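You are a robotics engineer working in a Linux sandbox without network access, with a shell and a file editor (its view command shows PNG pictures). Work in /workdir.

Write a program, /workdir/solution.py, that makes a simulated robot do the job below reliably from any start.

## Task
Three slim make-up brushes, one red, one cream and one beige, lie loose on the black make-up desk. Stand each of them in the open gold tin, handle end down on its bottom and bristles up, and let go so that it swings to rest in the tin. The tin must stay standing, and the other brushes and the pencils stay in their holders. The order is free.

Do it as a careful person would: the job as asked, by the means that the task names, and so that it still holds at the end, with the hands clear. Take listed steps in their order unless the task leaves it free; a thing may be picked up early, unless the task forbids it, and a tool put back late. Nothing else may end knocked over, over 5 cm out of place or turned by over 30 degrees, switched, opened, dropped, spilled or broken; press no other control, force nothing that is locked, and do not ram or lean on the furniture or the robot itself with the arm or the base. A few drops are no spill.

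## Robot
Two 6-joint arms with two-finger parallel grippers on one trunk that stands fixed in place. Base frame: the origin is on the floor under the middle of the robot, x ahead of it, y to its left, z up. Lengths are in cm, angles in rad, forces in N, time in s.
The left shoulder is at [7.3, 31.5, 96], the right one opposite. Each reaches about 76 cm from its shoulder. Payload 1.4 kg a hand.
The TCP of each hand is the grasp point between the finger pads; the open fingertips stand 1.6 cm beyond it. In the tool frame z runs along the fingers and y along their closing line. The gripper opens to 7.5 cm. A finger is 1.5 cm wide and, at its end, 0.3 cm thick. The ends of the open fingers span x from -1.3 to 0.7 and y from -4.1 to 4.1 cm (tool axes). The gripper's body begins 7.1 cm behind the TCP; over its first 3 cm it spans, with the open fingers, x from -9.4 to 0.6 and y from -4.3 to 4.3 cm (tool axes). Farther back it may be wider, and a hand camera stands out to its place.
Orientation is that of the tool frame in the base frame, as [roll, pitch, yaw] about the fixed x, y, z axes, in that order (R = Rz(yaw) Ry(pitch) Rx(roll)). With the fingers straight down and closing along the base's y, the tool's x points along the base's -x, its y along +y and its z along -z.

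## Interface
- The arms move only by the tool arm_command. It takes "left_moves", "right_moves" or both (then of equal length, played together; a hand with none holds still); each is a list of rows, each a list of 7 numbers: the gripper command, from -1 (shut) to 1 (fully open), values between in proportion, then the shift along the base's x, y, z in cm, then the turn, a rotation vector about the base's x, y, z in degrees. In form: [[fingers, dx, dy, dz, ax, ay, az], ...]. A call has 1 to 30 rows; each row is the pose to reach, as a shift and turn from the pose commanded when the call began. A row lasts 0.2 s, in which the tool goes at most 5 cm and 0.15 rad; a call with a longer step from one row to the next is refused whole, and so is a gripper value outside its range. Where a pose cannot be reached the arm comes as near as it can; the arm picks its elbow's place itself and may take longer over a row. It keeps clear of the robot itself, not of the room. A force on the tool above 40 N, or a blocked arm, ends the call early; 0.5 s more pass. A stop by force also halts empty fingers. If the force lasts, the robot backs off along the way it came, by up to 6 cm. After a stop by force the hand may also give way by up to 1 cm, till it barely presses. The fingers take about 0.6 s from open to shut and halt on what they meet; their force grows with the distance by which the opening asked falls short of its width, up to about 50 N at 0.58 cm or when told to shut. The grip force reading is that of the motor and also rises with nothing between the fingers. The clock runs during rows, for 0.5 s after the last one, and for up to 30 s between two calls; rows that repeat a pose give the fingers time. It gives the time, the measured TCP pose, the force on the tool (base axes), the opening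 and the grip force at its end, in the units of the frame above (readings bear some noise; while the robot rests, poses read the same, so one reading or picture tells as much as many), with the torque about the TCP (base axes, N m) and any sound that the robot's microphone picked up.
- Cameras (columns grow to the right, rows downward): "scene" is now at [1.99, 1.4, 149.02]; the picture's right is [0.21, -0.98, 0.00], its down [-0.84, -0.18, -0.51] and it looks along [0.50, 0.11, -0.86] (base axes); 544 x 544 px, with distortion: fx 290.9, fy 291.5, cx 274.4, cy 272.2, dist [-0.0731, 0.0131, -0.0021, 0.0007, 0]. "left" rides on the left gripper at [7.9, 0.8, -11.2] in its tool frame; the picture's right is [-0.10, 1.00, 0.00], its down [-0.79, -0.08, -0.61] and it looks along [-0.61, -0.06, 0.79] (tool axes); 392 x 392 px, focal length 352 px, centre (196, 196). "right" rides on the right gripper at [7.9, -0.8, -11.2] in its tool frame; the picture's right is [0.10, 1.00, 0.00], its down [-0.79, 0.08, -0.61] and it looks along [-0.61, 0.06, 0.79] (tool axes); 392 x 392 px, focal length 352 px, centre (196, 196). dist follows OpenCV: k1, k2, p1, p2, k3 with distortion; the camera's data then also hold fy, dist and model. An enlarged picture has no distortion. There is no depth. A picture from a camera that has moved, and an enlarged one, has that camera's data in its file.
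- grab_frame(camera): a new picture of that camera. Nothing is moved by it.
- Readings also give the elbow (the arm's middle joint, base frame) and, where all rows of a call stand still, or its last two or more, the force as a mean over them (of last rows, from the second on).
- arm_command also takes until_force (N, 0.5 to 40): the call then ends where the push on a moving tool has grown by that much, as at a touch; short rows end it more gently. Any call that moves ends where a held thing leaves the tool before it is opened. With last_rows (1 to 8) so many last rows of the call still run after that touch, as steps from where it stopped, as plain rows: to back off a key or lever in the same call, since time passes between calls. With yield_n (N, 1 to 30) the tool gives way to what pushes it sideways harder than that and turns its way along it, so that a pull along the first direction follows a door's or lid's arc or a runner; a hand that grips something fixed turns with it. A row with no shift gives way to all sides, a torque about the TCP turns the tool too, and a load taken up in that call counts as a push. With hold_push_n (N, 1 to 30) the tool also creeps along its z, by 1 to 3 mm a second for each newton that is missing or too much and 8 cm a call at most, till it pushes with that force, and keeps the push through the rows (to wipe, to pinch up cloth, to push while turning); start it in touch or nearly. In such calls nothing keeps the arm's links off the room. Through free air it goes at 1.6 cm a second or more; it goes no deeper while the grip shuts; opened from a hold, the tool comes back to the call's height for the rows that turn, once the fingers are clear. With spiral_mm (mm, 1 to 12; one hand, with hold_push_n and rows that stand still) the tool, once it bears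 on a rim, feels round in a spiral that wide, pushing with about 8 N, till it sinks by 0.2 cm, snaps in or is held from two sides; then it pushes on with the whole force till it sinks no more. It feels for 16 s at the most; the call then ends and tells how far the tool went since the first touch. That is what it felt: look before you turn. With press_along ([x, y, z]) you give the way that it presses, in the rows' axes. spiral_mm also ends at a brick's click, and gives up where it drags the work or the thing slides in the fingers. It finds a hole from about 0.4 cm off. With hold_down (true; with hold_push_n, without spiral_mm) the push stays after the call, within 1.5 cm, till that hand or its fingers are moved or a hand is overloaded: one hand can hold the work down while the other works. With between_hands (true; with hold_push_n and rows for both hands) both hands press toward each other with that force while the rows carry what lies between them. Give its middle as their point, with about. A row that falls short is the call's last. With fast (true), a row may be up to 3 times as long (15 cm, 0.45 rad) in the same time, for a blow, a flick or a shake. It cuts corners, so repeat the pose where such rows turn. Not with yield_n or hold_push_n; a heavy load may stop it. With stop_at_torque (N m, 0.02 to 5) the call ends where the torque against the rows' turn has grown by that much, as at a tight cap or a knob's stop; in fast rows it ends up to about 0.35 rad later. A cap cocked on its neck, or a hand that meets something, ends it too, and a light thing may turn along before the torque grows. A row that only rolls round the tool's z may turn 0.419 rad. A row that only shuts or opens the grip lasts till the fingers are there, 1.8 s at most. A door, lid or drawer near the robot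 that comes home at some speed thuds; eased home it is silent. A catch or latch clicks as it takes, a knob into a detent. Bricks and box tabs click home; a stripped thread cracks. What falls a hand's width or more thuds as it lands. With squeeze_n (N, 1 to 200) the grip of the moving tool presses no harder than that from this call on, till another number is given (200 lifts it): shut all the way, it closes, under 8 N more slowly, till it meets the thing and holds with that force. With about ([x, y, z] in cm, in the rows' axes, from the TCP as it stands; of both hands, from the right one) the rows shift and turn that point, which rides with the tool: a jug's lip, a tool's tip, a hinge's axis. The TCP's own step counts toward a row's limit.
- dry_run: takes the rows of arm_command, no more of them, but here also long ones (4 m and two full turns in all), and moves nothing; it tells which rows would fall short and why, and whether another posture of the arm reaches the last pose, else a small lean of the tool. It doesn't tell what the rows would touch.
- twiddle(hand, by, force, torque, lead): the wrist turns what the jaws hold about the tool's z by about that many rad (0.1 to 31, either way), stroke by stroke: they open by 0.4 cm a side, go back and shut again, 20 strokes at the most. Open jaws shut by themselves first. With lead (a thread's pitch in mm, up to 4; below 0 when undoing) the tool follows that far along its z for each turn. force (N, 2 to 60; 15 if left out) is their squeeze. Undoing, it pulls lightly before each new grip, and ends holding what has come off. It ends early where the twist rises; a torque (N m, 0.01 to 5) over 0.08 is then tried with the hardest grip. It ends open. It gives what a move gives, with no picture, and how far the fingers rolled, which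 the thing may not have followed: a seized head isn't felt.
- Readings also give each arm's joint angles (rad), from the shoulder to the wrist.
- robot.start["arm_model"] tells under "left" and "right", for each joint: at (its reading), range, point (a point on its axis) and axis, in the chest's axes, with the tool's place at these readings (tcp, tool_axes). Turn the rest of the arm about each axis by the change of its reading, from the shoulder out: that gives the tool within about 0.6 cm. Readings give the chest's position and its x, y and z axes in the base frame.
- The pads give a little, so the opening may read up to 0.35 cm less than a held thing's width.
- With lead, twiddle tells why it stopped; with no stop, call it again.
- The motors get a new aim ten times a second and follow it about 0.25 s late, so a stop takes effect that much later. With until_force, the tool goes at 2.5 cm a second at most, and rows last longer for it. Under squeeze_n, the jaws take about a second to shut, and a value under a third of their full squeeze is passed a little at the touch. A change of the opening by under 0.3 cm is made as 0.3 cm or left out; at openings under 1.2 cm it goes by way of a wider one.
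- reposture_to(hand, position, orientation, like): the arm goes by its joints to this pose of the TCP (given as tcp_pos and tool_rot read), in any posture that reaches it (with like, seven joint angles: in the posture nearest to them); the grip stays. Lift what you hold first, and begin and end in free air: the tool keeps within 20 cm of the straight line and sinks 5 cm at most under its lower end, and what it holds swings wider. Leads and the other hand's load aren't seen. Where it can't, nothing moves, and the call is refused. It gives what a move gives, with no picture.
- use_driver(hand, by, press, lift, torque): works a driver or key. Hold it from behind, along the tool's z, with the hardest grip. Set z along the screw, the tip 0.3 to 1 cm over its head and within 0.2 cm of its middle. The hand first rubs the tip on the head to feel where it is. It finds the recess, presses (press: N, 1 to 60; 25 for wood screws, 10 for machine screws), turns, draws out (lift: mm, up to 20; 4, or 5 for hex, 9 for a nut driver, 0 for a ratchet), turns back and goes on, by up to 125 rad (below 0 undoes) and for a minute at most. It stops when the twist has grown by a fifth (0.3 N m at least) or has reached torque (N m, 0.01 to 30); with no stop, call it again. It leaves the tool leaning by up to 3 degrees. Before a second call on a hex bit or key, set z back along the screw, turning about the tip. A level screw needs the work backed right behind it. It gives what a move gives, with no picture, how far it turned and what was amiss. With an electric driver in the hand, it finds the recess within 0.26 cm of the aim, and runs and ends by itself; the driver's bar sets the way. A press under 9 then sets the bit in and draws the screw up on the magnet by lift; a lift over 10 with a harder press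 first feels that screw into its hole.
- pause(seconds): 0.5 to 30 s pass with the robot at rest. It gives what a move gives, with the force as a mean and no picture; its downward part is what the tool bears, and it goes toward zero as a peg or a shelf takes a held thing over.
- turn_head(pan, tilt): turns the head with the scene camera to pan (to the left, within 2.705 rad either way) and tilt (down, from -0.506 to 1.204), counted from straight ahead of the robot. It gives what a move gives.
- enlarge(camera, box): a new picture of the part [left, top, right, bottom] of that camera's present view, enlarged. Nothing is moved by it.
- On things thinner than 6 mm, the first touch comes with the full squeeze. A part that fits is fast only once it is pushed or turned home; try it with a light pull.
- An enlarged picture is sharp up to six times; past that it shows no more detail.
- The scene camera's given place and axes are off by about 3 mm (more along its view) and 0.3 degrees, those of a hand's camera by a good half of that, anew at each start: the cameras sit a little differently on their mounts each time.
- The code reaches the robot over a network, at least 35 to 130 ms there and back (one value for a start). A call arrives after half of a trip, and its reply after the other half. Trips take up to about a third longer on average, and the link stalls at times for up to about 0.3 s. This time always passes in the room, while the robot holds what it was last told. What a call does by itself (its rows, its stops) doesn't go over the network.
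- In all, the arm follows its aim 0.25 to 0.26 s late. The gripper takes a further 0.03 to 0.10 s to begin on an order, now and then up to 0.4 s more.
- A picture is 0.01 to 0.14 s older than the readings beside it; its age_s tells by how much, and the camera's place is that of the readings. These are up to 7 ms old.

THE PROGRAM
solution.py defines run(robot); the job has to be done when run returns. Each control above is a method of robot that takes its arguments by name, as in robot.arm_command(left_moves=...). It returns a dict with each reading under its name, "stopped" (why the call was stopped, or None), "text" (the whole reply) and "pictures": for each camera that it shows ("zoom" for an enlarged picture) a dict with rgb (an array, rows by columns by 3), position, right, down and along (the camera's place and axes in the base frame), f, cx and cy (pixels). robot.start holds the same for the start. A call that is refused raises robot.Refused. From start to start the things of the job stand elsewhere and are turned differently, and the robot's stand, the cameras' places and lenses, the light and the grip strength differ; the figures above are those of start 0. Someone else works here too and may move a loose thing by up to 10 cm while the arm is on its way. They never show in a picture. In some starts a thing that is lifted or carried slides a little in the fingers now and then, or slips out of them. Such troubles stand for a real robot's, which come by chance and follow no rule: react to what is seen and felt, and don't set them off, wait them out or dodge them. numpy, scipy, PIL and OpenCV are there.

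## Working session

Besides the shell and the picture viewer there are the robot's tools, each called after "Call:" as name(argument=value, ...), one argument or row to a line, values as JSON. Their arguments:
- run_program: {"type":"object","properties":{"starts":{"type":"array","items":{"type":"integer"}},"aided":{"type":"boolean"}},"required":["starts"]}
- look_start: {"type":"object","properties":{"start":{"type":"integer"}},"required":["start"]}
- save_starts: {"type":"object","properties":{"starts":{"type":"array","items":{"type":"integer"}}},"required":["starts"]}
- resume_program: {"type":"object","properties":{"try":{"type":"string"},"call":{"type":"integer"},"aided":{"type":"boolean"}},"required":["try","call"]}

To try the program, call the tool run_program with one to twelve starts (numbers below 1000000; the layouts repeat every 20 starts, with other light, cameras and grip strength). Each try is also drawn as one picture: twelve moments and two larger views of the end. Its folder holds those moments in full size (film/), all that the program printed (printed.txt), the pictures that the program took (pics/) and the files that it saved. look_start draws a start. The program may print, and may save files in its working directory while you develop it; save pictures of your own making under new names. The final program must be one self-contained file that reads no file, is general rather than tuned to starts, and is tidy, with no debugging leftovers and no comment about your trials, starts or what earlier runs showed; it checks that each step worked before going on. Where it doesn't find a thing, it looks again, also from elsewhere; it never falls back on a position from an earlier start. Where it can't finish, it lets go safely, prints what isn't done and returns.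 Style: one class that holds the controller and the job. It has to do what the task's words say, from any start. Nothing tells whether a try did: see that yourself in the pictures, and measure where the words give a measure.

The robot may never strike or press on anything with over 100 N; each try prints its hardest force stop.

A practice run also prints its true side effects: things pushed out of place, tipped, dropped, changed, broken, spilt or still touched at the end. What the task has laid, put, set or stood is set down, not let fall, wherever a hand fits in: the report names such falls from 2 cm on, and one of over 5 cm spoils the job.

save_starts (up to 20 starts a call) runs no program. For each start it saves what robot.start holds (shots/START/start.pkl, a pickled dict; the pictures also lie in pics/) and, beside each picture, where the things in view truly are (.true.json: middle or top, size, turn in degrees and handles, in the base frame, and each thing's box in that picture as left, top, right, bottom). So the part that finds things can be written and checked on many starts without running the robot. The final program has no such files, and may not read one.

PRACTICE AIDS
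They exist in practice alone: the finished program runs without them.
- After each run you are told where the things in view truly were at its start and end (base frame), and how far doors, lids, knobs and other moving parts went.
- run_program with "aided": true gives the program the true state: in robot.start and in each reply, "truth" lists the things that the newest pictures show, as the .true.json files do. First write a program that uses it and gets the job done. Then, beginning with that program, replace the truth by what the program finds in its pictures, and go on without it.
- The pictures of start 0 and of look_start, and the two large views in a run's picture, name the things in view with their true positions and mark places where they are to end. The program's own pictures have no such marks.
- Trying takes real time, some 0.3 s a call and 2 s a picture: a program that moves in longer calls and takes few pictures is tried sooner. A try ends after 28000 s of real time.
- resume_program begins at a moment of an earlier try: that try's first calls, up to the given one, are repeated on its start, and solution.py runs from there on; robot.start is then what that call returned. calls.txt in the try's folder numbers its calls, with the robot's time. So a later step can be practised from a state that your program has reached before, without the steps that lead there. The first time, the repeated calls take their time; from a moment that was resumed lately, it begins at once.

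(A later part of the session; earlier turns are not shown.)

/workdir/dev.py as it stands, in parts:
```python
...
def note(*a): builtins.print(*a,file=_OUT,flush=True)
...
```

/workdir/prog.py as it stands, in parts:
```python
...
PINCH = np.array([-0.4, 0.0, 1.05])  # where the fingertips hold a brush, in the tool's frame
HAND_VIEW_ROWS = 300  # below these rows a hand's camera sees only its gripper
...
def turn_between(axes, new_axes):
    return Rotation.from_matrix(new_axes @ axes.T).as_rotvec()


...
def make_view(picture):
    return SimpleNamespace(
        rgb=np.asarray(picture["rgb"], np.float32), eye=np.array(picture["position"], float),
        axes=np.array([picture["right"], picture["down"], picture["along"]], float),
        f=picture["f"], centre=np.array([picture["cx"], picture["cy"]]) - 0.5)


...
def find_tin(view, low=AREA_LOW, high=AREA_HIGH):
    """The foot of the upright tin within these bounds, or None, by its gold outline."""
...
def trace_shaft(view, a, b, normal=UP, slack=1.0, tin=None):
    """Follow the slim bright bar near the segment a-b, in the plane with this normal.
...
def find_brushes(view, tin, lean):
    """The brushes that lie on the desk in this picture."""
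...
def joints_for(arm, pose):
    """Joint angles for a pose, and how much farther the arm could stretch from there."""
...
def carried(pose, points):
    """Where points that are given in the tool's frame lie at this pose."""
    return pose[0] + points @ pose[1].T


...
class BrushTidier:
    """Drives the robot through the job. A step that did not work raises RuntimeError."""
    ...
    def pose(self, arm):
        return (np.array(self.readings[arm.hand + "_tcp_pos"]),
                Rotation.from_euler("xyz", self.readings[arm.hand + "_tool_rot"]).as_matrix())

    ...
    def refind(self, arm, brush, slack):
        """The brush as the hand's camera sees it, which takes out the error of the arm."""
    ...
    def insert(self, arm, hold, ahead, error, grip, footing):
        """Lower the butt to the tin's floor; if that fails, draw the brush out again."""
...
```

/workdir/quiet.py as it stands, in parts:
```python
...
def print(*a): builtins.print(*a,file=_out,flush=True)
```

```bash
cd /workdir && cat src/e_plan.py; cat build.py; ls *.py src
```

```text
# ---------------------------------------------------------------- plans

def make_scene(view, tin, lying, lean, misses):
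    """What is on the desk; lean is the way that the brushes in the tin lean, if it holds any."""
    busy, heights = map_clutter(view, tin, lying, lean)
    cells = grid(AREA_LOW, AREA_HIGH, 1.0, DESK_Z)
    tops = read_map(ndimage.maximum_filter(heights, 5), cells)
    free = np.arange(TALLEST + 12) >= tops[..., None]
    # Tall things, such as brushes in a holder, may lean out over their footprint.
    free[..., 11:] = ndimage.minimum_filter(free[..., 11:], (7, 5, 1))
    free[norm(cells - tin, axis=-1) < TIN_RADIUS + 2.5] = True
    return SimpleNamespace(tin=tin, lying=lying, lean=lean, misses=misses, eye=view.eye,
                           bare=ndimage.distance_transform_edt(~busy) * MAP_STEP,
                           space=ndimage.distance_transform_edt(free))


def without(scene, brush):
    others = [other for other in scene.lying if other is not brush]
    return SimpleNamespace(**{**vars(scene), "lying": others})


def cylinder_distance(points, foot, radius, height):
    offset = points - foot
    return np.hypot(np.maximum(np.hypot(offset[..., 0], offset[..., 1]) - radius, 0),
                    np.maximum(abs(offset[..., 2] - height / 2) - height / 2, 0))


def clearance(scene, points):
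    """Distances of points from the things on the desk; a lying brush may be passed closely."""
    cells = points - np.append(AREA_LOW, DESK_Z)
    distances = [ndimage.map_coordinates(scene.space, cells.T, order=1, mode="nearest"),
                 cylinder_distance(points, scene.tin, TIN_RADIUS, TIN_HEIGHT)]
    if scene.lean is not None:
        sheaf = scene.tin + 3 * scene.lean + TIN_HEIGHT * UP
        distances.append(cylinder_distance(points, sheaf, 5.0, SHAFT + BRISTLES - TIN_HEIGHT))
    for brush in scene.lying:
        gap = segment_distance(points, brush.butt, brush.neck - BRISTLES * brush.way)
        distances.append(2.5 * (gap - BRUSH_RADIUS))
    return np.min(distances, 0)


def ease(arm, scene, poses, spheres):
    """Room left at the tightest of these poses, to things on the desk or to the arm's limits."""
    room = AMPLE
    for pose in poses:
        room = min(room, (clearance(scene, carried(pose, spheres[:, :3])) - spheres[:, 3]).min())
        if room < 0:
            break
        room = min(room, joint_room(arm, pose))
    return room


def bare_around(scene, points):
    """The least distance on the desk from these points to anything seen there but the tin."""
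    gaps = [segment_distance(points, brush.butt, brush.neck - BRISTLES * brush.way).min()
            for brush in scene.lying]
    return min([read_map(scene.bare, points).min(), *gaps])


def plan_grasps(arms, scene, brush, holds, openings=OPENINGS):
    """Ways to pinch a lying brush, the roomiest first; awkward or failed ones rank lower."""
    grasps = []
    for arm, opening, hold in product(arms, openings, holds):
        pose = lying_pose(hold, brush.butt, brush.way)
        poses = [shifted(pose, height * UP) for height in (0, HOVER / 2, HOVER)]
        misses = sum(miss.arm is arm and norm(miss.pose[0] - pose[0]) < 2.5
                     and norm(miss.pose[1] - pose[1]) < 0.3 for miss in scene.misses)
        awkward = hold.roll or abs(hold.tilt) > 25 or hold.along < 5
        room = ease(arm, scene, poses, hand_spheres(opening)) * (0.5 if awkward else 1)
        grasps.append(SimpleNamespace(arm=arm, hold=hold, opening=opening, pose=pose,
                                      ease=room * 0.65 ** misses))
    return sorted(grasps, key=lambda grasp: -round(min(grasp.ease, 2.4) / 0.3))


def upright_holds():
    """Holds by the ferrule, from which the wrist can swing a brush upright."""
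    return [make_hold(along, tilt) for tilt, along in product((22, 17), (12.5, 11.5))]


def shifting_holds():
    """Holds for moving a brush about the desk, the middle and upright ones first."""
    choices = product((4, 6, 8, 10, 12.5), range(-30, 31, 10), (1, -1), (0, -15, 15))
    return sorted((make_hold(*choice) for choice in choices),
                  key=lambda hold: abs(hold.along - 8) + abs(hold.tilt) / 4 - hold.facing)


def bare_places(scene, brush):
    """Other places where the brush would lie free and in full view, the nearest first."""
    places = []
    middles = grid(AREA_LOW + 6, AREA_HIGH - 12, 2.5, DESK_Z + BRUSH_RADIUS).reshape(-1, 3)
    middles = middles[read_map(scene.bare, middles) > 4]
    for middle, way in product(middles, bearing(np.arange(0, 360, 22.5))):
        line = middle + np.linspace(-SHAFT / 2 - BRISTLES, SHAFT / 2, 10)[:, None] * way
        effort = norm(line[-1] - brush.butt) + norm(line[1] - brush.neck)
        if (effort > 6 and bare_around(scene, line) > 4 and clearance(scene, line).min() > 3
                and not behind_tin(scene.eye, line, scene.tin, 3.0).any()
                and not behind_sheaf(scene.eye, line, scene.tin, scene.lean).any()):
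            places.append(SimpleNamespace(butt=line[-1], middle=middle, way=way, effort=effort))
    return sorted(places, key=lambda place: place.effort)


def plan_shift(arms, scene, brush, least):
    """A grasp, and a pose at which to lay the brush so that the first arm can stand it.

    The other arm, if it reaches no such place, lays the brush nearer to the first one.
    """
    places, shoulder = bare_places(scene, brush), arms[0].points[0]
    handy = list(islice((place for place in places if plan_grasps(
        arms[:1], scene, place, upright_holds()[:1], OPENINGS[:1])[0].ease >= AMPLE), 120))
    nearer = sorted((place for place in places if norm(place.middle - shoulder)
                     < norm((brush.butt + brush.neck) / 2 - shoulder) - 5),
                    key=lambda place: norm(place.middle - shoulder) + 0.1 * place.effort)
    tried = Counter()
    for grasp in plan_grasps(arms, scene, brush, shifting_holds()):
        tried[grasp.arm.hand] += 1
        if grasp.ease < least or tried[grasp.arm.hand] > 12:
            continue
        for place in handy if grasp.arm is arms[0] else handy + nearer:
            pose = lying_pose(grasp.hold, place.butt, place.way)
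            poses = [pose, shifted(pose, HOVER * UP)]
            if ease(grasp.arm, scene, poses, hand_spheres(RELEASE_OPENING)) > max(least + 0.4, 1):
                return grasp, pose
    return None


def plan_heading(arm, scene, hold):
    """The level direction in which the hand points at the tin, or None if it is out of reach."""
    reach = level(scene.tin - arm.points[0])
    headings = [spin(UP, np.radians(angle)) @ reach for angle in sorted(range(-48, 49, 8), key=abs)]
    empty_tin = SimpleNamespace(**{**vars(scene), "lean": None})

    def room(ahead):
        poses = [standing_pose(hold, scene.tin + height * UP, ahead) for height in (0, OVER_RIM)]
        return min(ease(arm, empty_tin, poses, hand_spheres(RELEASE_OPENING)), 2.0)

    best = max(headings, key=room)
    return best if room(best) > -0.5 else None


def plan_spots(arm, scene, hold, ahead):
    """Spots of bare desk by the tin where the head can see an upright brush, the best first."""
    hand = hand_spheres(2 * BRUSH_RADIUS)
    spheres = np.vstack([hand, brush_spheres(hold)])

    def merit(spot):
        pose = standing_pose(hold, spot, ahead)
        handle = carried(pose, hold.butt - np.linspace(-2, 7, 5)[:, None] * hold.way)
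        in_sight = min((segment_distance(carried(pose, hand[:, :3]), point, scene.eye)
                        - hand[:, 3]).min() for point in handle)
        by_tin = sum(not behind_tin(scene.eye, handle, scene.tin, margin).any()
                     for margin in (1, 2, 3))
        backdrop = bare_around(scene, along_sight(scene.eye, handle, DESK_Z)) - 1
        room = ease(arm, scene, [pose, shifted(pose, OVER_RIM * UP)], spheres)
        return (min(2 * room, 2 * in_sight + 1, by_tin, backdrop, 3) + 0.5 * room
                - 0.1 * norm(spot - scene.tin + 5 * ahead))

    spots = [scene.tin + distance * way
             for distance, way in product((7, 9, 12), bearing(np.arange(0, 360, 15)))
             if way @ ahead < 0.1]
    return sorted(spots, key=merit, reverse=True)


def plan_path(arm, scene, goal, spheres):
    """Poses to the goal along a sweep of the joints, raised or drawn in as far as is needed."""
    first, last = joints_for(arm, arm.aim)[0], joints_for(arm, goal)[0]
    shares = np.linspace(0, 1, 41)
    sweep = [pose_of(arm, first + share * (last - first)) for share in shares]
    heights = np.array([pose[0][2] for pose in sweep])
    best, best_slack = None, -np.inf
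    detours = product((0, 3, 6, 9, 12, 15, 19), (0, 4, 9, 15), (False, True))
    for lift, draw, square in sorted(detours, key=sum):
        if square:
            lifts = np.maximum(heights.min() + lift - heights, 0)
            offsets = np.outer(lifts, UP) + [-draw, 0, 0]
        else:
            offsets = np.outer(np.sin(np.pi * shares), [-draw, 0, lift])
        path = [shifted(pose, offset) for pose, offset in zip(sweep, offsets)]
        path = straight(sweep[0], path[0], 12) + path + straight(path[-1], sweep[-1], 12)
        points = np.array([carried(pose, spheres[:, :3]) for pose in path])
        gaps = clearance(scene, points.reshape(-1, 3)).reshape(len(path), -1)
        gaps = (np.minimum(gaps, points[..., 2] - DESK_Z - 1) - spheres[:, 3]).min(1)
        gone = np.append(0, norm(np.diff(points, axis=0), axis=-1).mean(1).cumsum())
        wanted = np.minimum(gaps[0] + 0.1 * gone, gaps[-1] + 0.1 * (gone[-1] - gone))
        slack = (gaps - np.minimum(wanted, AMPLE)).min()
        if (slack > best_slack and gaps.min() > min(gaps[0], gaps[-1], 0.5) - 0.4
                and all(joint_room(arm, pose) > 0 for pose in path[12:-12:2])):
            best, best_slack = path, slack
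        if best_slack > -0.4:
            break
    return best
import sys,glob,re
s='\n\n\n'.join(open(f).read().strip('\n') for f in sorted(glob.glob('/workdir/src/*.py')))+'\n'
open('/workdir/prog.py','w').write(s)
if sys.argv[1:]==['final']: s=''.join(l for l in s.splitlines(True) if not l.rstrip().endswith('# DEV'))
else: s+=''.join(open('/workdir/'+f).read() for f in ['dev.py']+sys.argv[1:])
open('/workdir/solution.py','w').write(s)
aided.py
base.py
build.py
dev.py
ed.py
final_v1.py
kin.py
l2.py
logs.py
mont.py
prog.py
quiet.py
solution.py
vis.py
xa.py
xb.py
xc.py

src:
a_head.py
b_geom.py
c_vision.py
d_arm.py
e_plan.py
f_job.py
```

```bash
cd /workdir && python - <<'E'
import json, numpy as np
d='runs/016_start1014/pics/'
for n in ['019_left','022_left','030_left','038_left','041_left','049_left','057_left','065_left','067_left','075_left']:
    j=json.load(open(d+n+'.json'))
    print(n, np.round(j['position'],2), np.round(j['along'],3))
E
```

```text
019_left [46.34 21.53 96.28] [-0.117 -0.228 -0.967]
022_left [46.09 20.84 92.18] [-0.107 -0.225 -0.968]
030_left [45.78 21.2  88.55] [-0.111 -0.216 -0.97 ]
038_left [46.04 21.77 96.31] [-0.12  -0.227 -0.966]
041_left [45.71 20.98 91.99] [-0.109 -0.222 -0.969]
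049_left [45.58 21.14 88.56] [-0.111 -0.214 -0.97 ]
057_left [ 21.17  52.88 112.25] [ 0.509 -0.199 -0.838]
065_left [51.44 26.49 96.01] [-0.05  -0.348 -0.936]
067_left [51.64 25.64 91.69] [-0.061 -0.343 -0.938]
075_left [51.62 25.76 88.28] [-0.048 -0.343 -0.938]
```

```bash
cd /workdir && cat dev.py quiet.py ed.py; cat src/b_geom.py; head -c 1500 xa.py; echo ....; head -c 1500 xb.py; echo ....; head -c 1500 xc.py; cat runs/016_start1014/pics/030_left.json
```

```text
# ------------------------------------------------ development recorder
import pickle, builtins, time, traceback
np.set_printoptions(precision=2, suppress=True, linewidth=200)
_LOG=[]; _OUT=open('out.txt','w'); _STACK=[]; _T={}
_N=('blending brush','eyeshadow brush','brow brush','powder tin','gold tin')
def note(*a): builtins.print(*a,file=_OUT,flush=True)
class _Spy:
    def __init__(s,robot): s.r=robot; s.start=robot.start; s.Refused=robot.Refused; s.n=0; s.now=robot.start
    def __getattr__(s,name):
        def call(**k):
            s.n+=1; r=getattr(s.r,name)(**k); T=r.pop('truth',None) or []
            for t in T:
                if t['name'] in _N: _T[t['name']]=dict(t,n=s.n)
            if 'left_width' in r: s.now=r
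            for c,p in (r.get('pictures') or {}).items():
                _LOG.append(dict(n=s.n,cam=c,pic=p,stack=list(_STACK),T=dict(_T),now={k:v for k,v in s.now.items() if k!='pictures'}))
                note('  #%d'%s.n,c,'/'.join(_STACK),[(t['name'][:3],t.get('centre',t.get('top')),t.get('tilt')) for t in T if t['name'] in _N])
            if name=='arm_command':
                h=list(k)[0][:-6]; note('  #%d'%s.n,r['clock'],h,len(k[h+'_moves']),r[h+'_tcp_pos'],r[h+'_contact_force'],r[h+'_width'],r['stopped'] or '',[l for l in r['text'].split('\n') if not l.startswith(('left','right','chest','head','clock'))] or '')
            return r
        return call
def _short(x):
    if isinstance(x,SimpleNamespace): return {k:_short(v) for k,v in vars(x).items() if k in('hand','arm','butt','way','along','tilt','facing','hold','opening','ease','sure','evidence','sides')}
    if isinstance(x,(tuple,list)): return [_short(v) for v in x[:3] if np.shape(v if isinstance(v,np.ndarray) else 0)!=(3,3)]
    if isinstance(x,np.ndarray) and x.size>12: return '..'
    if isinstance(x,(np.ndarray,np.floating,float)): return np.round(np.asarray(x,float),2).tolist()
    return bool(x) if isinstance(x,np.bool_) else x
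def _wrap(f,name,skip):
    def g(*a,**k):
        _STACK.append(name); t=time.process_time()
        if skip==1: note('>',name,*[_short(x) for x in a[2:]])
        try: r=f(*a,**k)
        except Exception as e: note('!',name,repr(e)); raise
        finally: _STACK.pop()
        if name in('refind','find_butt'): _LOG[-1]['args']=[_short(x) for x in a[1:]]; _LOG[-1]['res']=_short(r)
        if name=='lower': note('< lower',r,'lag %.2f'%(carried(a[0].pose(a[1]),a[3])-carried(a[1].aim,a[3]))[2],carried(a[0].pose(a[1]),a[3]))
        elif r is not None or skip!=1: note('<',name,_short(r) if name!='plan_path' else r and max(p[0][2] for p in r),'%.2f'%find_tin.score if name=='find_tin' else '','%.1fs'%(time.process_time()-t))
        return r
    return g
for _n in('survey','refind','pick','lay','gauge','insert','stand','recover','let_go'): setattr(BrushTidier,_n,_wrap(getattr(BrushTidier,_n),_n,1))
BrushTidier.lower=_wrap(BrushTidier.lower,'lower',0)
for _n in('find_tin','find_brushes','find_butt','plan_shift','plan_path','plan_heading','profile_shift','count_standing'): globals()[_n]=_wrap(globals()[_n],_n,0)
_low=BrushTidier.lower; _mv=BrushTidier.move; _LAG=[]
def _lower(self,arm,goal,point,*a):
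    _LAG[:]=[point,(carried(self.pose(arm),point)-carried(arm.aim,point))[2]]
    try: r=_low(self,arm,goal,point,*a); note('LAGS',_STACK[-1] if _STACK else '',r,np.array(_LAG[1:])); return r
    finally: _LAG.clear()
def _move(self,arm,*a,**k):
    _mv(self,arm,*a,**k)
    if _LAG: _LAG.append((carried(self.pose(arm),_LAG[0])-carried(arm.aim,_LAG[0]))[2])
BrushTidier.lower=_lower; BrushTidier.move=_move
def run(robot):
    try: BrushTidier(_Spy(robot)).tidy()
    finally: pickle.dump(_LOG,open('log.pkl','wb'))
import builtins
_out=open('out.txt','w')
def print(*a): builtins.print(*a,file=_out,flush=True)
def rep(f,*pairs):
    p='/workdir/src/'+f if '_' in f[:2] else '/workdir/'+f; s=open(p).read()
    for a,b in zip(pairs[::2],pairs[1::2]):
        assert s.count(a)==1,(f,s.count(a),a); s=s.replace(a,b)
    open(p,'w').write(s)
def swap(f,start,end,new):
    p='/workdir/src/'+f; s=open(p).read(); i=s.index(start); j=s.index(end,i+1) if end else len(s)
    open(p,'w').write(s[:i]+new+s[j:])

# ---------------------------------------------------------------- geometry

def unit(vector):
    return np.asarray(vector, float) / norm(vector)


def cross(a, b):
    return np.array([a[1] * b[2] - a[2] * b[1], a[2] * b[0] - a[0] * b[2],
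                     a[0] * b[1] - a[1] * b[0]])


def level(vector):
    """The horizontal unit vector that points the same way."""
    return unit([vector[0], vector[1], 0.0])


def bearing(degrees):
    """Horizontal unit vectors at these angles from the x axis."""
    angle = np.radians(degrees)
    return np.stack([np.cos(angle), np.sin(angle), np.zeros_like(angle)], -1)


def spin(axis, angle):
    x, y, z = axis
    skew = np.array([[0, -z, y], [z, 0, -x], [-y, x, 0]])
    return np.eye(3) + np.sin(angle) * skew + (1 - np.cos(angle)) * skew @ skew


def angle_about(axis, a, b):
    return np.arctan2(axis @ cross(a, b), a @ b - (a @ axis) * (b @ axis))


def turn_between(axes, new_axes):
    return Rotation.from_matrix(new_axes @ axes.T).as_rotvec()


def segment_distance(points, a, b):
    share = np.clip((points - a) @ (b - a) / ((b - a) @ (b - a)), 0, 1)
    return norm(points - a - share[..., None] * (b - a), axis=-1)


def grid(low, high, step, z):
    """Points of a horizontal rectangle, x by rows and y by columns."""
    x, y = np.meshgrid(np.arange(low[0], high[0], step), np.arange(low[1], high[1], step),
                       indexing="ij")
    return np.stack([x, y, np.full_like(x, z)], -1)


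def disc(diameter):
    size = int(diameter / MAP_STEP) | 1
    return cv2.getStructuringElement(cv2.MORPH_ELLIPSE, (size, size))


def read_map(desk_map, points):
    """Values of a map of the work area under these points."""
    cells = np.round((points[..., :2] - AREA_LOW) / MAP_STEP).astype(int)
    cells = np.clip(cells, 0, np.array(desk_map.shape) - 1)
    return desk_map[cells[..., 0], cells[..., 1]]


# injected: right arm shifts; all other views before and after the job
_ps=plan_shift; _pg=plan_grasps
def plan_grasps(arms,scene,brush,holds,openings=OPENINGS):
    if len(arms)==2:
        g=_pg([a for a in arms if a.hand=='right'],scene,brush,holds,openings)
        if g[0].ease>1.6: return g
    return _pg(arms,scene,brush,holds,openings)
def _views(self):
    _STACK.append('views')
    for view in self.other_views():
        tin=self.scene.tin; seen=find_tin(view); s2=find_tin(view,tin[:2]-6,tin[:2]+6)
        find_brushes(view if s2 is None else realigned(view,s2,tin),tin,self.scene.lean)
    _STACK.pop()
_sv=BrushTidier.survey; _seen=set()
def _survey(self):
    _sv(self)
    if self.stood in (0,3) and self.stood not in _seen: _seen.add(self.stood); _views(self)
BrushTidier.survey=_survey
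....

# injected: right arm preferred for shifts; hand lookouts; one refused insertion; one lay-back from upright
_pg=plan_grasps
def plan_grasps(arms,scene,brush,holds,openings=OPENINGS):
    g=_pg(arms,scene,brush,holds,openings)
    for x in g:
        if x.arm.hand=='right' and len(arms)==2 and x.ease>0.9: x.ease=2
    return sorted(g,key=lambda x:not(x.arm.hand=='right' and x.ease>0.9)) if len(arms)==2 else g
def _views(self):
    _STACK.append('views'); tin=self.scene.tin
    for view in self.other_views(tin+4*level(tin)):
        s2=find_tin(view,tin[:2]-6,tin[:2]+6)
        find_brushes(view if s2 is None else realigned(view,s2,tin),tin,self.scene.lean)
    _STACK.pop()
_sv=BrushTidier.survey; _seen=set()
def _survey(self):
    _sv(self)
    if self.stood in (0,3) and self.stood not in _seen: _seen.add(self.stood); _views(self)
BrushTidier.survey=_survey
_C=Counter(); _psh=profile_shift; _cg=BrushTidier.check_grip
def profile_shift(a,b):
    _C['p']+=1
    return 1.0 if _C['p']==4 else _psh(a,b)
def _check(self,arm):
    if _STACK[-1]=='gauge':
        _C['g']+=1
        if _C['g']==4: raise RuntimeError('INJECTED')
    _cg(self,arm)
BrushTidier.check_grip=_check
....

# injected: repeated right-hand picks
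def _tidy(self):
    self.face(AREA_MIDDLE); arm=self.arms[1]; res=[]
    for k in range(7):
        try:
            self.survey(); self.misses.clear()
            b=min(self.scene.lying,key=lambda b:b.butt[1]+b.neck[1])
            G=[g for g in plan_grasps([arm],without(self.scene,b),b,shifting_holds(),OPENINGS[:1]) if g.ease>0.6]
            g=G[(k*3)%len(G)]
            self.pick(b,g); self.lay(arm,*self.pickup); res.append('ok')
        except RuntimeError as e:
            res.append(str(e)[:30]); self.recover()
        except ZeroDivisionError: break
    builtins.print(res)
BrushTidier.tidy=_tidy
{"position": [45.78, 21.2, 88.55], "right": [0.9937, -0.0357, -0.106], "down": [-0.0117, -0.9757, 0.2191], "along": [-0.1112, -0.2165, -0.9699], "f": 351.6, "cx": 196.0, "cy": 196.0, "age_s": 0.024}
```

```bash
cd /workdir && cat > xd.py <<'E'


# development: log aim against reading after each move
_fol=BrushTidier.follow
def _follow(self,arm,*a,**k):
    try: _fol(self,arm,*a,**k)
    finally:
        p=self.pose(arm)
        note('    ERR',_STACK[-1] if _STACK else '',carried(p,PINCH)-carried(arm.aim,PINCH),'side %.2f'%((carried(p,PINCH)-carried(arm.aim,PINCH))@p[1][:,1]),np.degrees(turn_between(arm.aim[1],p[1])),np.array(self.readings[arm.hand+'_joint angles']),joints_for(arm,arm.aim)[0])
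BrushTidier.follow=_follow
E
python build.py xd.py
```

```text
(no output)
```

Call:
run_program(
  starts=[1014],
  aided=true,
)

```text
start 1014: the program ran to its end; ended at 195 s after 188 calls; force stops 0; side effects: none; picture: runs/017_start1014/film.png
truly, at the start (base frame, cm): blending brush middle [51.1, 24.2, 74.5], turned 0.0 degrees; gold tin top [58.9, 32.5, 74.4], turned 70.0 degrees; brow brush middle [52.0, 4.0, 74.5], turned 0.0 degrees; eyeshadow brush middle [44.6, 13.4, 74.5], turned 0.0 degrees; foundation cap middle [44.9, -14.1, 83.0], turned 8.0 degrees; foundation bottle middle [44.9, -14.1, 78.3], turned 8.0 degrees; perfume cap middle [41.2, -19.2, 78.6], turned 20.0 degrees; perfume bottle middle [41.2, -19.2, 75.9], turned 20.0 degrees; string light button middle [6.1, 47.2, 109.2], slid to -0.0 (shut 0.0, open 0.3); face mist bottle middle [45.4, -25.6, 79.9], turned -8.0 degrees; kabuki brush middle [51.2, -21.7, 77.5], turned 0.0 degrees; powder brush middle [66.0, -0.7, 82.7], turned 2.0 degrees; powder tin middle [58.9, 32.5, 78.1], turned 70.0 degrees; blotting paper pack middle [48.4, -30.4, 74.2], turned 28.0 degrees; powder compact lid middle [44.1, -34.2, 75.4], turned to -0.0 degrees (shut 0.0, open 125.0); powder compact middle [44.1, -34.2, 74.5], turned 10.0 degrees
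truly, at the end (base frame, cm): blending brush middle [61.5, 33.4, 82.6], turned 95.0 degrees; gold tin top [59.4, 32.5, 74.4], turned 70.0 degrees; brow brush middle [61.0, 31.4, 81.9], turned 0.0 degrees; eyeshadow brush middle [61.4, 32.4, 81.9], turned 91.0 degrees; string light button middle [6.1, 47.2, 109.2], slid to -0.0 (shut 0.0, open 0.3); face mist pump middle [45.4, -25.6, 87.3], slid to -0.0 (shut 0.0, open 0.5); perfume cap middle [41.2, -19.2, 78.6], turned 20.0 degrees; face mist bottle middle [45.4, -25.6, 79.9], turned -8.0 degrees; foundation cap middle [44.9, -14.1, 83.0], turned 8.0 degrees; perfume bottle middle [41.2, -19.2, 75.9], turned 20.0 degrees; blush brush middle [49.3, 63.2, 82.7], turned -1.0 degrees; powder compact lid middle [44.1, -34.2, 75.4], turned to -0.0 degrees (shut 0.0, open 125.0); powder compact middle [44.1, -34.2, 74.5], turned 10.0 degrees; foundation bottle middle [44.9, -14.1, 78.3], turned 8.0 degrees; blotting paper pack middle [48.4, -30.4, 74.2], turned 28.0 degrees; kabuki brush middle [51.2, -21.7, 77.5], turned 0.0 degrees
truly, parts that move: string light button slides from 0 (shut) to 3 (open) mm: -0 at the start, -0 to -0 on the way, -0 at the end; powder compact lid turns from 0 (shut) to 125 (open) degrees: -0 at the start, -0 to -0 on the way, -0 at the end; eyeshadow palette lid turns from 0 (shut) to 125 (open) degrees: -0 at the start, -0 to -0 on the way, -0 at the end; face mist pump slides from 0 (shut) to 5 (open) mm: -0 at the start, -0 to -0 on the way, -0 at the end; bulb mirror button slides from 0 (shut) to 3 (open) mm: -0 at the start, -0 to -0 on the way, -0 at the end; far tower top drawer slides from 0 (shut) to 270 (open) mm: 0 at the start, 0 to 0 on the way, 0 at the end; near tower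 top drawer slides from 0 (shut) to 270 (open) mm: 0 at the start, 0 to 0 on the way, 0 at the end
All three brushes stand in the tin.
```

```bash
cd /workdir && grep -v "^LAGS\|find_tin\|count_st" runs/017_start1014/out.txt | cut -c1-230 | head -75
```

```text
  #2 scene  [('ble', [51.1, 24.2, 74.5], 90), ('gol', [58.9, 32.5, 74.4], None), ('bro', [52.0, 4.0, 74.5], 90), ('eye', [44.6, 13.4, 74.5], 90), ('pow', [58.9, 32.5, 78.1], 0)]
> survey
  #3 3.2 left 7 [25.01, 49.86, 101.14] [-4.1, -4.3, -3.7] 7.5  
    ERR survey [ 0.01 -0.13  0.14] side -0.13 [ 0.61 -0.11  0.09] [-0.7   0.13  0.    1.56  1.44  1.58 -0.7 ] [-0.71  0.14  1.55  1.45  1.57 -0.71]
  #4 5.8 right 10 [24.16, -28.03, 99.97] [4.0, 2.6, 1.2] 7.5  
    ERR survey [ 0.17 -0.04 -0.03] side -0.04 [-0.38 -0.29  0.09] [ 0.09 -0.18  0.    1.91  1.41  1.58  0.09] [ 0.09 -0.18  1.91  1.41  1.57  0.09]
  #5 zoom survey [('ble', [51.1, 24.2, 74.5], 90), ('gol', [58.9, 32.5, 74.4], None), ('bro', [52.0, 4.0, 74.5], 90), ('eye', [44.6, 13.4, 74.5], 90)]
  #6 zoom survey [('ble', [51.1, 24.2, 74.5], 90), ('gol', [58.9, 32.5, 74.4], None), ('bro', [52.0, 4.0, 74.5], 90), ('eye', [44.6, 13.4, 74.5], 90)]
< find_brushes [{'butt': [50.67, 33.68, 74.5], 'way': [-0.01, 1.0, 0.0], 'evidence': -0.48, 'sure': True, 'sides': [0.94, 0.94]}, {'butt': [51.76, 12.52, 74.5], 'way': [-0.01, 1.0, 0.0], 'evidence': -0.43, 'sure': True, 'sides': [
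> pick {'arm': {'hand': 'left', 'opening': 7.5}, 'hold': {'butt': [10.6, 0.0, 4.41], 'way': [0.96, 0.0, 0.29], 'along': 11.5, 'tilt': 17, 'facing': 1}, 'opening': 4.0, 'ease': 2.63}
< plan_path 100.9999092013151  0.0s
  #7 11.1 left 19 [44.27, 10.87, 83.0] [-3.7, 4.1, 1.7] 3.99  
    ERR pick [-0.07  0.04  0.38] side -0.07 [-0.38 -0.09  0.41] [ 0.63  1.    0.    1.02  1.3   1.8  -0.9 ] [ 0.63  1.02  1.01  1.3   1.81 -0.9 ]
> refind {'butt': [44.18, 22.25, 74.5], 'way': [-0.01, 1.0, 0.0], 'evidence': -0.37, 'sure': True, 'sides': [0.96, 0.95]} 2.5
  #8 left pick/refind [('ble', [51.1, 24.2, 74.5], 90), ('gol', [58.9, 32.5, 74.4], None), ('bro', [52.0, 4.0, 74.5], 90), ('eye', [44.6, 13.4, 74.5], 90), ('pow', [58.9, 32.5, 78.1], 0)]
< refind {'butt': [43.47, 21.29, 74.5], 'way': [-0.03, 1.0, 0.0]}  0.1s
  #9 12.2 left 2 [44.22, 9.81, 78.82] [-3.1, 2.9, 1.6] 3.99  
    ERR pick [ 0.38 -0.07  0.7 ] side 0.39 [-0.59 -0.77 -0.05] [ 0.65  1.08  0.    1.03  1.2   1.8  -0.87] [ 0.65  1.1   1.03  1.2   1.8  -0.86]
> refind {'butt': [43.47, 21.29, 74.5], 'way': [-0.03, 1.0, 0.0]} 1.0
  #10 left pick/refind [('ble', [51.1, 24.2, 74.5], 90), ('gol', [58.9, 32.5, 74.4], None), ('bro', [52.0, 4.0, 74.5], 90), ('eye', [44.6, 13.4, 74.5], 90), ('pow', [58.9, 32.5, 78.1], 0)]
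< refind {'butt': [43.39, 21.63, 74.5], 'way': [-0.03, 1.0, 0.0]}  0.0s
  #11 13.2 left 2 [44.04, 10.02, 76.84] [-1.9, 0.7, 1.0] 3.99  
    ERR pick [ 0.28 -0.21  0.62] side 0.28 [-0.59 -0.71 -0.08] [ 0.65  1.1   0.    1.07  1.14  1.8  -0.87] [ 0.65  1.12  1.07  1.14  1.8  -0.87]
  #12 14.2 left 2 [44.0, 10.04, 76.36] [-0.4, 0.0, 1.0] 3.99  
    ERR lower [ 0.24 -0.19  0.65] side 0.24 [-0.59 -0.71 -0.08] [ 0.65  1.11  0.    1.07  1.13  1.8  -0.87] [ 0.65  1.13  1.07  1.13  1.8  -0.87]
  #13 15.2 left 2 [43.93, 10.05, 75.81] [2.9, -1.3, 0.9] 3.99  
    ERR lower [ 0.16 -0.17  0.61] side 0.16 [-0.37 -0.48 -0.07] [ 0.65  1.13  0.    1.08  1.12  1.8  -0.87] [ 0.65  1.14  1.07  1.12  1.8  -0.87]
  #14 16.1 left 2 [43.89, 10.16, 75.27] [-2.2, 2.5, 1.5] 3.99  
    ERR lower [ 0.12 -0.06  0.59] side 0.12 [-0.32 -0.26 -0.01] [ 0.65  1.14  0.    1.08  1.11  1.8  -0.87] [ 0.65  1.15  1.07  1.11  1.8  -0.87]
  #15 17.1 left 2 [44.02, 10.06, 75.15] [-3.6, 2.2, 3.4] 3.99  
    ERR lower [ 0.26 -0.17  0.98] side 0.26 [-0.47 -0.71 -0.03] [ 0.65  1.14  0.    1.08  1.1   1.8  -0.87] [ 0.65  1.16  1.07  1.1   1.8  -0.87]
  #16 18.1 left 2 [44.04, 10.02, 75.11] [-2.3, 1.5, 4.1] 3.99  
    ERR lower [ 0.28 -0.21  1.45] side 0.29 [-0.59 -0.77 -0.1 ] [ 0.65  1.14  0.    1.08  1.1   1.8  -0.87] [ 0.65  1.17  1.07  1.08  1.8  -0.87]
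< lower True lag 1.45 [44.06  9.93 73.99]
> refind {'butt': [43.39, 21.63, 74.5], 'way': [-0.03, 1.0, 0.0]} 1.0
  #17 left pick/refind [('ble', [51.1, 24.2, 74.5], 90), ('gol', [58.9, 32.5, 74.4], None), ('bro', [52.0, 4.0, 74.5], 90), ('eye', [44.6, 13.4, 74.5], 90), ('pow', [58.9, 32.5, 78.1], 0)]
< refind {'butt': [43.45, 22.01, 74.5], 'way': [-0.03, 1.0, 0.0]}  0.0s
  #18 19.1 left 1 [43.63, 10.13, 75.06] [-3.1, 2.6, 4.0] 1.71  
    ERR pick [-0.15 -0.09  1.4 ] side -0.16 [-0.33  0.19  0.01] [ 0.65  1.14  0.    1.08  1.11  1.79 -0.87] [ 0.65  1.17  1.07  1.08  1.8  -0.87]
  #19 19.9 left 1 [43.65, 10.13, 75.01] [-4.5, 4.1, 6.6] 1.71  
    ERR pick [-0.13 -0.09  1.85] side -0.13 [-0.22  0.08 -0.02] [ 0.65  1.14  0.    1.08  1.11  1.8  -0.87] [ 0.65  1.18  1.07  1.07  1.8  -0.87]
  #20 20.9 left 1 [43.67, 10.16, 75.01] [-4.8, 3.0, 6.0] 0.87  
    ERR pick [-0.11 -0.06  1.85] side -0.11 [-0.04  0.09 -0.02] [ 0.65  1.14  0.    1.08  1.11  1.8  -0.87] [ 0.65  1.18  1.07  1.07  1.8  -0.87]
  #21 22.5 left 5 [43.4, 10.35, 79.27] [-0.4, -0.1, -2.6] 0.84  
    ERR pick [-0.39  0.14 -0.85] side -0.37 [ 0.51  0.76 -0.04] [ 0.65  1.07  0.    1.05  1.23  1.8  -0.87] [ 0.65  1.05  1.04  1.24  1.8  -0.87]
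> stand {'butt': [10.6, 0.0, 4.41], 'way': [0.96, 0.0, 0.29], 'along': 11.5, 'tilt': 17, 'facing': 1}
< plan_heading [1.0, 0.05, 0.0]  0.0s
> gauge {'butt': [10.6, 0.0, 4.41], 'way': [0.96, 0.0, 0.29], 'along': 11.5, 'tilt': 17, 'facing': 1} [1.0, 0.05, 0.0] [46.99, 35.93, 74.0]
< plan_path 91.4586959128958  0.0s
  #22 27.1 left 20 [47.66, 35.82, 91.08] [4.7, 1.0, -1.7] 0.84  
    ERR gauge [-0.01 -0.15 -0.4 ] side -0.15 [ 0.08  1.21 -0.27] [-0.18  0.06  0.    2.46 -0.47  1.46 -0.06] [-0.18  0.05  2.47 -0.49  1.46 -0.06]
  #23 28.5 left 4 [47.76, 35.91, 88.81] [0.5, 0.0, 2.2] 0.84  
    ERR gauge [ 0.09 -0.06  0.35] side -0.06 [ 0.21  0.13 -0.23] [-0.18  0.14  0.    2.51 -0.62  1.46 -0.06] [-0.18  0.15  2.52 -0.64  1.46 -0.06]
  #24 29.4 left 2 [47.74, 35.93, 88.21] [-0.3, -0.9, 2.6] 0.84  
    ERR lower [ 0.07 -0.04  0.25] side -0.04 [ 0.15  0.24 -0.22] [-0.18  0.16  0.    2.52 -0.65  1.45 -0.06] [-0.18  0.17  2.52 -0.67  1.46 -0.06]
  #25 30.4 left 2 [47.75, 35.94, 87.77] [-0.1, -0.4, 2.4] 0.84  
    ERR lower [ 0.08 -0.03  0.31] side -0.03 [ 0.19  0.12 -0.17] [-0.18  0.18  0.    2.52 -0.67  1.45 -0.06] [-0.18  0.19  2.53 -0.69  1.46 -0.06]
  #26 31.5 left 2 [47.74, 35.95, 87.28] [-1.2, -1.2, 2.1] 0.84  
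    ERR lower [ 0.07 -0.02  0.32] side -0.02 [ 0.15  0.24 -0.22] [-0.18  0.2   0.    2.52 -0.7   1.45 -0.06] [-0.18  0.21  2.53 -0.72  1.46 -0.06]
  #27 32.4 left 2 [47.98, 36.0, 87.25] [-1.2, -0.5, 3.7] 0.84  
    ERR lower [0.31 0.03 0.8 ] side 0.02 [ 0.29 -0.67 -0.3 ] [-0.18  0.21  0.    2.53 -0.73  1.45 -0.06] [-0.18  0.23  2.54 -0.75  1.46 -0.06]
  #28 33.4 left 2 [48.23, 36.05, 87.18] [-0.8, -1.4, 6.8] 0.84  
    ERR lower [0.56 0.08 1.25] side 0.06 [ 0.45 -1.59 -0.27] [-0.18  0.23  0.    2.53 -0.77  1.45 -0.06] [-0.18  0.25  2.54 -0.77  1.46 -0.06]
< lower True lag 1.21 [47.87 36.11 75.71]
  #29 zoom stand/gauge [('ble', [51.1, 24.2, 74.5], 90), ('gol', [58.9, 32.5, 74.4], None), ('bro', [52.0, 4.0, 74.5], 90), ('eye', [49.3, 35.8, 82.6], 9), ('pow', [58.9, 32.5, 78.1], 0)]
  #30 left stand/gauge [('ble', [51.1, 24.2, 74.5], 90), ('gol', [58.9, 32.5, 74.4], None), ('bro', [52.0, 4.0, 74.5], 90), ('eye', [49.3, 35.8, 82.6], 9), ('pow', [58.9, 32.5, 78.1], 0)]
  #31 35.1 left 5 [48.41, 36.09, 97.18] [-0.2, -1.0, -3.3] 0.84  
    ERR gauge [-0.14 -0.06 -0.7 ] side -0.05 [-0.06  0.92 -0.3 ] [-0.18 -0.06  0.    2.29 -0.19  1.45 -0.06] [-0.18 -0.07  2.28 -0.19  1.46 -0.06]
< find_butt [47.73, 36.46, 74.0]  0.0s
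< gauge [[-0.14, 0.35, -1.71], '..']  0.1s
> insert {'butt': [10.6, 0.0, 4.41], 'way': [0.96, 0.0, 0.29], 'along': 11.5, 'tilt': 17, 'facing': 1} [1.0, 0.05, 0.0] [-0.14, 0.35, -1.71] .. [-1.1, 0.0]
  #32 36.9 left 6 [58.85, 32.64, 98.18] [-8.5, 0.9, -1.5] 0.84  
    ERR insert [-0.11  0.15  0.32] side 0.16 [ 0.05 -0.23 -0.36] [-0.05  0.29  0.    1.88 -0.14  1.57 -0.  ] [-0.04  0.3   1.87 -0.15  1.58  0.  ]
  #33 left stand/insert [('ble', [51.1, 24.2, 74.5], 90), ('gol', [58.9, 32.5, 74.4], None), ('bro', [52.0, 4.0, 74.5], 90), ('eye', [59.7, 32.5, 93.5], 10), ('pow', [58.9, 32.5, 78.1], 0)]
< profile_shift 0.0  0.0s
```

```bash
cd /workdir && cat > /tmp/rp.py <<'E'
import sys; sys.path.insert(0,'/workdir')
import json, cv2, numpy as np
from prog import *
np.set_printoptions(precision=2, suppress=True, linewidth=200)
def load(p):
    j=json.load(open(p+'.json')); j['rgb']=cv2.imread(p+'.png')[...,::-1].copy()
    v=make_view(j)
    if p.endswith(('left','right')): v.rgb=v.rgb[:HAND_VIEW_ROWS]
    return v
CAM={'left':(np.array([7.9,0.8,-11.2]),np.array([[-0.10,1,0],[-0.79,-0.08,-0.61],[-0.61,-0.06,0.79]])),
     'right':(np.array([7.9,-0.8,-11.2]),np.array([[0.10,1,0],[-0.79,0.08,-0.61],[-0.61,0.06,0.79]]))}
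def toolpose(v,h='left'):
    p,A=CAM[h]; A=Rotation.from_matrix(A).as_matrix()
    R=v.axes.T@A
    return v.eye-R@p,R
E
python - <<'E'
exec(open('/tmp/rp.py').read())
d='/workdir/runs/016_start1014/pics/'
ov=load(d+'016_zoom'); tin=find_tin(ov)
B=find_brushes(ov,tin,None)
for b in B: print(b.butt,b.neck,b.way,b.sure,b.sides)
b=min(B,key=lambda b:b.neck[0])
for n,sl in (('019_left',2.5),('022_left',1.0),('030_left',1.0)):
    v=load(d+n); P=toolpose(v)
    s=trace_shaft(v,b.neck,b.butt,slack=sl+0.5)
    print(n,'pinch',carried(P,PINCH),'y',P[1][:,1],'z',P[1][:,2],'shaft',s.ends,s.seen)
    fake=SimpleNamespace(look_from_hand=lambda arm:v)
    try: b=BrushTidier.refind(fake,None,b,sl); print('  ->',b)
    except RuntimeError as e: print('  !',e)
E
```

```text
[50.79 33.78 74.5 ] [51.01 16.78 74.5 ] [-0.01  1.    0.  ] True [np.float64(0.9335016835016835), np.float64(0.9494949494949495)]
[46.17 30.75 74.5 ] [46.38 14.55 74.5 ] [-0.01  1.    0.  ] True [np.float64(0.9208754208754208), np.float64(0.9048821548821548)]
[51.87 12.65 74.5 ] [52.09 -3.3  74.5 ] [-0.01  1.    0.  ] True [np.float64(0.9882154882154882), np.float64(0.9393939393939394)]
019_left pinch [44.67 19.02 81.77] y [ 1.    0.03 -0.07] z [-0.07  0.41 -0.91] shaft [array([45.96, 13.75, 74.5 ]), array([45.38, 27.64, 74.5 ])] [ True False]
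  -> namespace(butt=array([45.28, 29.93, 74.5 ]), neck=array([45.96, 13.74, 74.5 ]), way=array([-0.04,  1.  ,  0.  ]))
022_left pinch [44.55 18.37 77.65] y [ 1.    0.05 -0.06] z [-0.07  0.42 -0.91] shaft [array([45.84, 14.14, 74.5 ]), array([45.33, 25.88, 74.5 ])] [ True False]
  -> namespace(butt=array([45.13, 30.32, 74.5 ]), neck=array([45.84, 14.14, 74.5 ]), way=array([-0.04,  1.  ,  0.  ]))
030_left pinch [44.17 18.86 74.01] y [ 1.    0.05 -0.06] z [-0.08  0.42 -0.9 ] shaft [array([45.43, 21.03, 74.5 ]), array([45.22, 25.32, 74.5 ])] [ True False]
  ! the brush does not lie where it was seen
```

```bash
cd /workdir && cat > solution.py <<'E'
def run(robot):
    print([l for l in robot.start["text"].split("\n") if not l.startswith(("right", "chest", "head"))])
E
```

```text
(no output)
```

Call:
resume_program(
  try="016_start1014",
  call=13,
  aided=true,
)

```text
start 1014: the program ran to its end; ended at 19 s after 0 calls; force stops 0; side effects: none; picture: runs/018_start1014/film.png
truly, at the start (base frame, cm): blending brush middle [51.1, 24.2, 74.5], turned 0.0 degrees; gold tin top [58.9, 32.5, 74.4], turned 70.0 degrees; brow brush middle [52.0, 4.0, 74.5], turned 0.0 degrees; eyeshadow brush middle [44.6, 13.4, 74.5], turned 0.0 degrees; foundation cap middle [44.9, -14.1, 83.0], turned 8.0 degrees; foundation bottle middle [44.9, -14.1, 78.3], turned 8.0 degrees; perfume cap middle [41.2, -19.2, 78.6], turned 20.0 degrees; perfume bottle middle [41.2, -19.2, 75.9], turned 20.0 degrees; string light button middle [6.1, 47.2, 109.2], slid to -0.0 (shut 0.0, open 0.3); face mist bottle middle [45.4, -25.6, 79.9], turned -8.0 degrees; kabuki brush middle [51.2, -21.7, 77.5], turned 0.0 degrees; powder brush middle [66.0, -0.7, 82.7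], turned 2.0 degrees; powder tin middle [58.9, 32.5, 78.1], turned 70.0 degrees; blotting paper pack middle [48.4, -30.4, 74.2], turned 28.0 degrees; powder compact lid middle [44.1, -34.2, 75.4], turned to -0.0 degrees (shut 0.0, open 125.0); powder compact middle [44.1, -34.2, 74.5], turned 10.0 degrees
truly, at the end (base frame, cm): blending brush middle [51.1, 24.2, 74.5], turned 0.0 degrees; gold tin top [58.9, 32.5, 74.4], turned 70.0 degrees; brow brush middle [52.0, 4.0, 74.5], turned 0.0 degrees; eyeshadow brush middle [46.5, 21.7, 74.5], turned 0.0 degrees; string light button middle [6.1, 47.2, 109.2], slid to -0.0 (shut 0.0, open 0.3); face mist pump middle [45.4, -25.6, 87.3], slid to -0.0 (shut 0.0, open 0.5); perfume cap middle [41.2, -19.2, 78.6], turned 20.0 degrees; face mist bottle middle [45.4, -25.6, 79.9], turned -8.0 degrees; foundation cap middle [44.9, -14.1, 83.0], turned 8.0 degrees; perfume bottle middle [41.2, -19.2, 75.9], turned 20.0 degrees; powder compact lid middle [44.1, -34.2, 75.4], turned to -0.0 degrees (shut 0.0, open 125.0); blush brush middle [49.3, 63.2, 82.7], turned -1.0 degrees; powder compact middle [44.1, -34.2, 74.5], turned 10.0 degrees; foundation bottle middle [44.9, -14.1, 78.3], turned 8.0 degrees; blotting paper pack middle [48.4, -30.4, 74.2], turned 28.0 degrees; kabuki brush middle [51.2, -21.7, 77.5], turned 0.0 degrees
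truly, parts that move: string light button slides from 0 (shut) to 3 (open) mm: -0 at the start, -0 to -0 on the way, -0 at the end; powder compact lid turns from 0 (shut) to 125 (open) degrees: -0 at the start, -0 to -0 on the way, -0 at the end; eyeshadow palette lid turns from 0 (shut) to 125 (open) degrees: -0 at the start, -0 to -0 on the way, -0 at the end; face mist pump slides from 0 (shut) to 5 (open) mm: -0 at the start, -0 to -0 on the way, -0 at the end
['clock: 18.9', 'left_tcp_pos: [23.51, 51.01, 100.69]', 'left_tool_rot: [-3.072, -0.065, 3.112]', 'left_contact_force: [3.5, 3.7, 1.9]', 'left_ft_torque: [-0.01, 0.07, -0.03]', 'left_width: 3.99', 'left_gripper_force: 0.0', 'left_joint angles: [-0.763, 0.208, 0.0, 1.504, 1.524, 1.569, -0.791]', 'left_elbow: [11.4, 35.12, 121.79]', "left joints allow a turn about the tool's z of: [1.222, -2.967]"]
```

Call:
resume_program(
  try="016_start1014",
  call=48,
  aided=true,
)

```text
start 1014: the program ran to its end; ended at 58 s after 0 calls; force stops 0; side effects: none; picture: runs/019_start1014/film.png
truly, at the start (base frame, cm): blending brush middle [51.1, 24.2, 74.5], turned 0.0 degrees; gold tin top [58.9, 32.5, 74.4], turned 70.0 degrees; brow brush middle [52.0, 4.0, 74.5], turned 0.0 degrees; eyeshadow brush middle [44.6, 13.4, 74.5], turned 0.0 degrees; foundation cap middle [44.9, -14.1, 83.0], turned 8.0 degrees; foundation bottle middle [44.9, -14.1, 78.3], turned 8.0 degrees; perfume cap middle [41.2, -19.2, 78.6], turned 20.0 degrees; perfume bottle middle [41.2, -19.2, 75.9], turned 20.0 degrees; string light button middle [6.1, 47.2, 109.2], slid to -0.0 (shut 0.0, open 0.3); face mist bottle middle [45.4, -25.6, 79.9], turned -8.0 degrees; kabuki brush middle [51.2,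 -21.7, 77.5], turned 0.0 degrees; powder brush middle [66.0, -0.7, 82.7], turned 2.0 degrees; powder tin middle [58.9, 32.5, 78.1], turned 70.0 degrees; blotting paper pack middle [48.4, -30.4, 74.2], turned 28.0 degrees; powder compact lid middle [44.1, -34.2, 75.4], turned to -0.0 degrees (shut 0.0, open 125.0); powder compact middle [44.1, -34.2, 74.5], turned 10.0 degrees
truly, at the end (base frame, cm): blending brush middle [51.1, 24.2, 74.5], turned 0.0 degrees; gold tin top [58.9, 32.5, 74.4], turned 70.0 degrees; brow brush middle [52.0, 4.0, 74.5], turned 0.0 degrees; eyeshadow brush middle [46.2, 21.7, 74.5], turned -1.0 degrees; string light button middle [6.1, 47.2, 109.2], slid to -0.0 (shut 0.0, open 0.3); face mist pump middle [45.4, -25.6, 87.3], slid to -0.0 (shut 0.0, open 0.5); perfume cap middle [41.2, -19.2, 78.6], turned 20.0 degrees; face mist bottle middle [45.4, -25.6, 79.9], turned -8.0 degrees; foundation cap middle [44.9, -14.1, 83.0], turned 8.0 degrees; perfume bottle middle [41.2, -19.2, 75.9], turned 20.0 degrees; powder compact lid middle [44.1, -34.2, 75.4], turned to -0.0 degrees (shut 0.0, open 125.0); powder compact middle [44.1, -34.2, 74.5], turned 10.0 degrees; foundation bottle middle [44.9, -14.1, 78.3], turned 8.0 degrees; contour brush middle [55.6, 58.5, 82.2], turned 2.0 degrees; brush holder middle [50.9, 60.6, 78.2], turned 8.0 degrees; eyeshadow palette lid middle [38.1, 71.3, 75.4], turned to -0.0 degrees (shut 0.0, open 125.0)
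truly, parts that move: string light button slides from 0 (shut) to 3 (open) mm: -0 at the start, -0 to -0 on the way, -0 at the end; powder compact lid turns from 0 (shut) to 125 (open) degrees: -0 at the start, -0 to -0 on the way, -0 at the end; face mist pump slides from 0 (shut) to 5 (open) mm: -0 at the start, -0 to -0 on the way, -0 at the end; eyeshadow palette lid turns from 0 (shut) to 125 (open) degrees: -0 at the start, -0 to -0 on the way, -0 at the end
['clock: 57.9', 'left_tcp_pos: [27.65, 50.33, 100.34]', 'left_tool_rot: [-3.096, -0.087, 2.942]', 'left_contact_force: [-4.0, -2.2, -2.9]', 'left_ft_torque: [0.0, -0.05, 0.08]', 'left_width: 3.99', 'left_gripper_force: 0.0', 'left_joint angles: [-0.627, 0.291, 0.0, 1.419, 1.525, 1.604, -0.822]', 'left_elbow: [13.8, 35.62, 121.29]', 'left hand out of reach, approached as far as the arm can: row 2 (row 2: joint 4 at its end (1 is at the shoulder); short by 1.0 cm and 0.035 rad)', "left joints allow a turn about the tool's z of: [1.222, -0.349]"]
```

```bash
cd /workdir && cp final_v1.py solution.py
```

```text
(no output)
```

```bash
cd /workdir && cat > solution.py <<'E'
def run(robot):
    print([l for l in robot.start["text"].split("\n") if not l.startswith(("right", "chest", "head"))])
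    print(robot.start.get("arm_model", {}).get("left", {}).get("range"))
E
```

```text
(no output)
```

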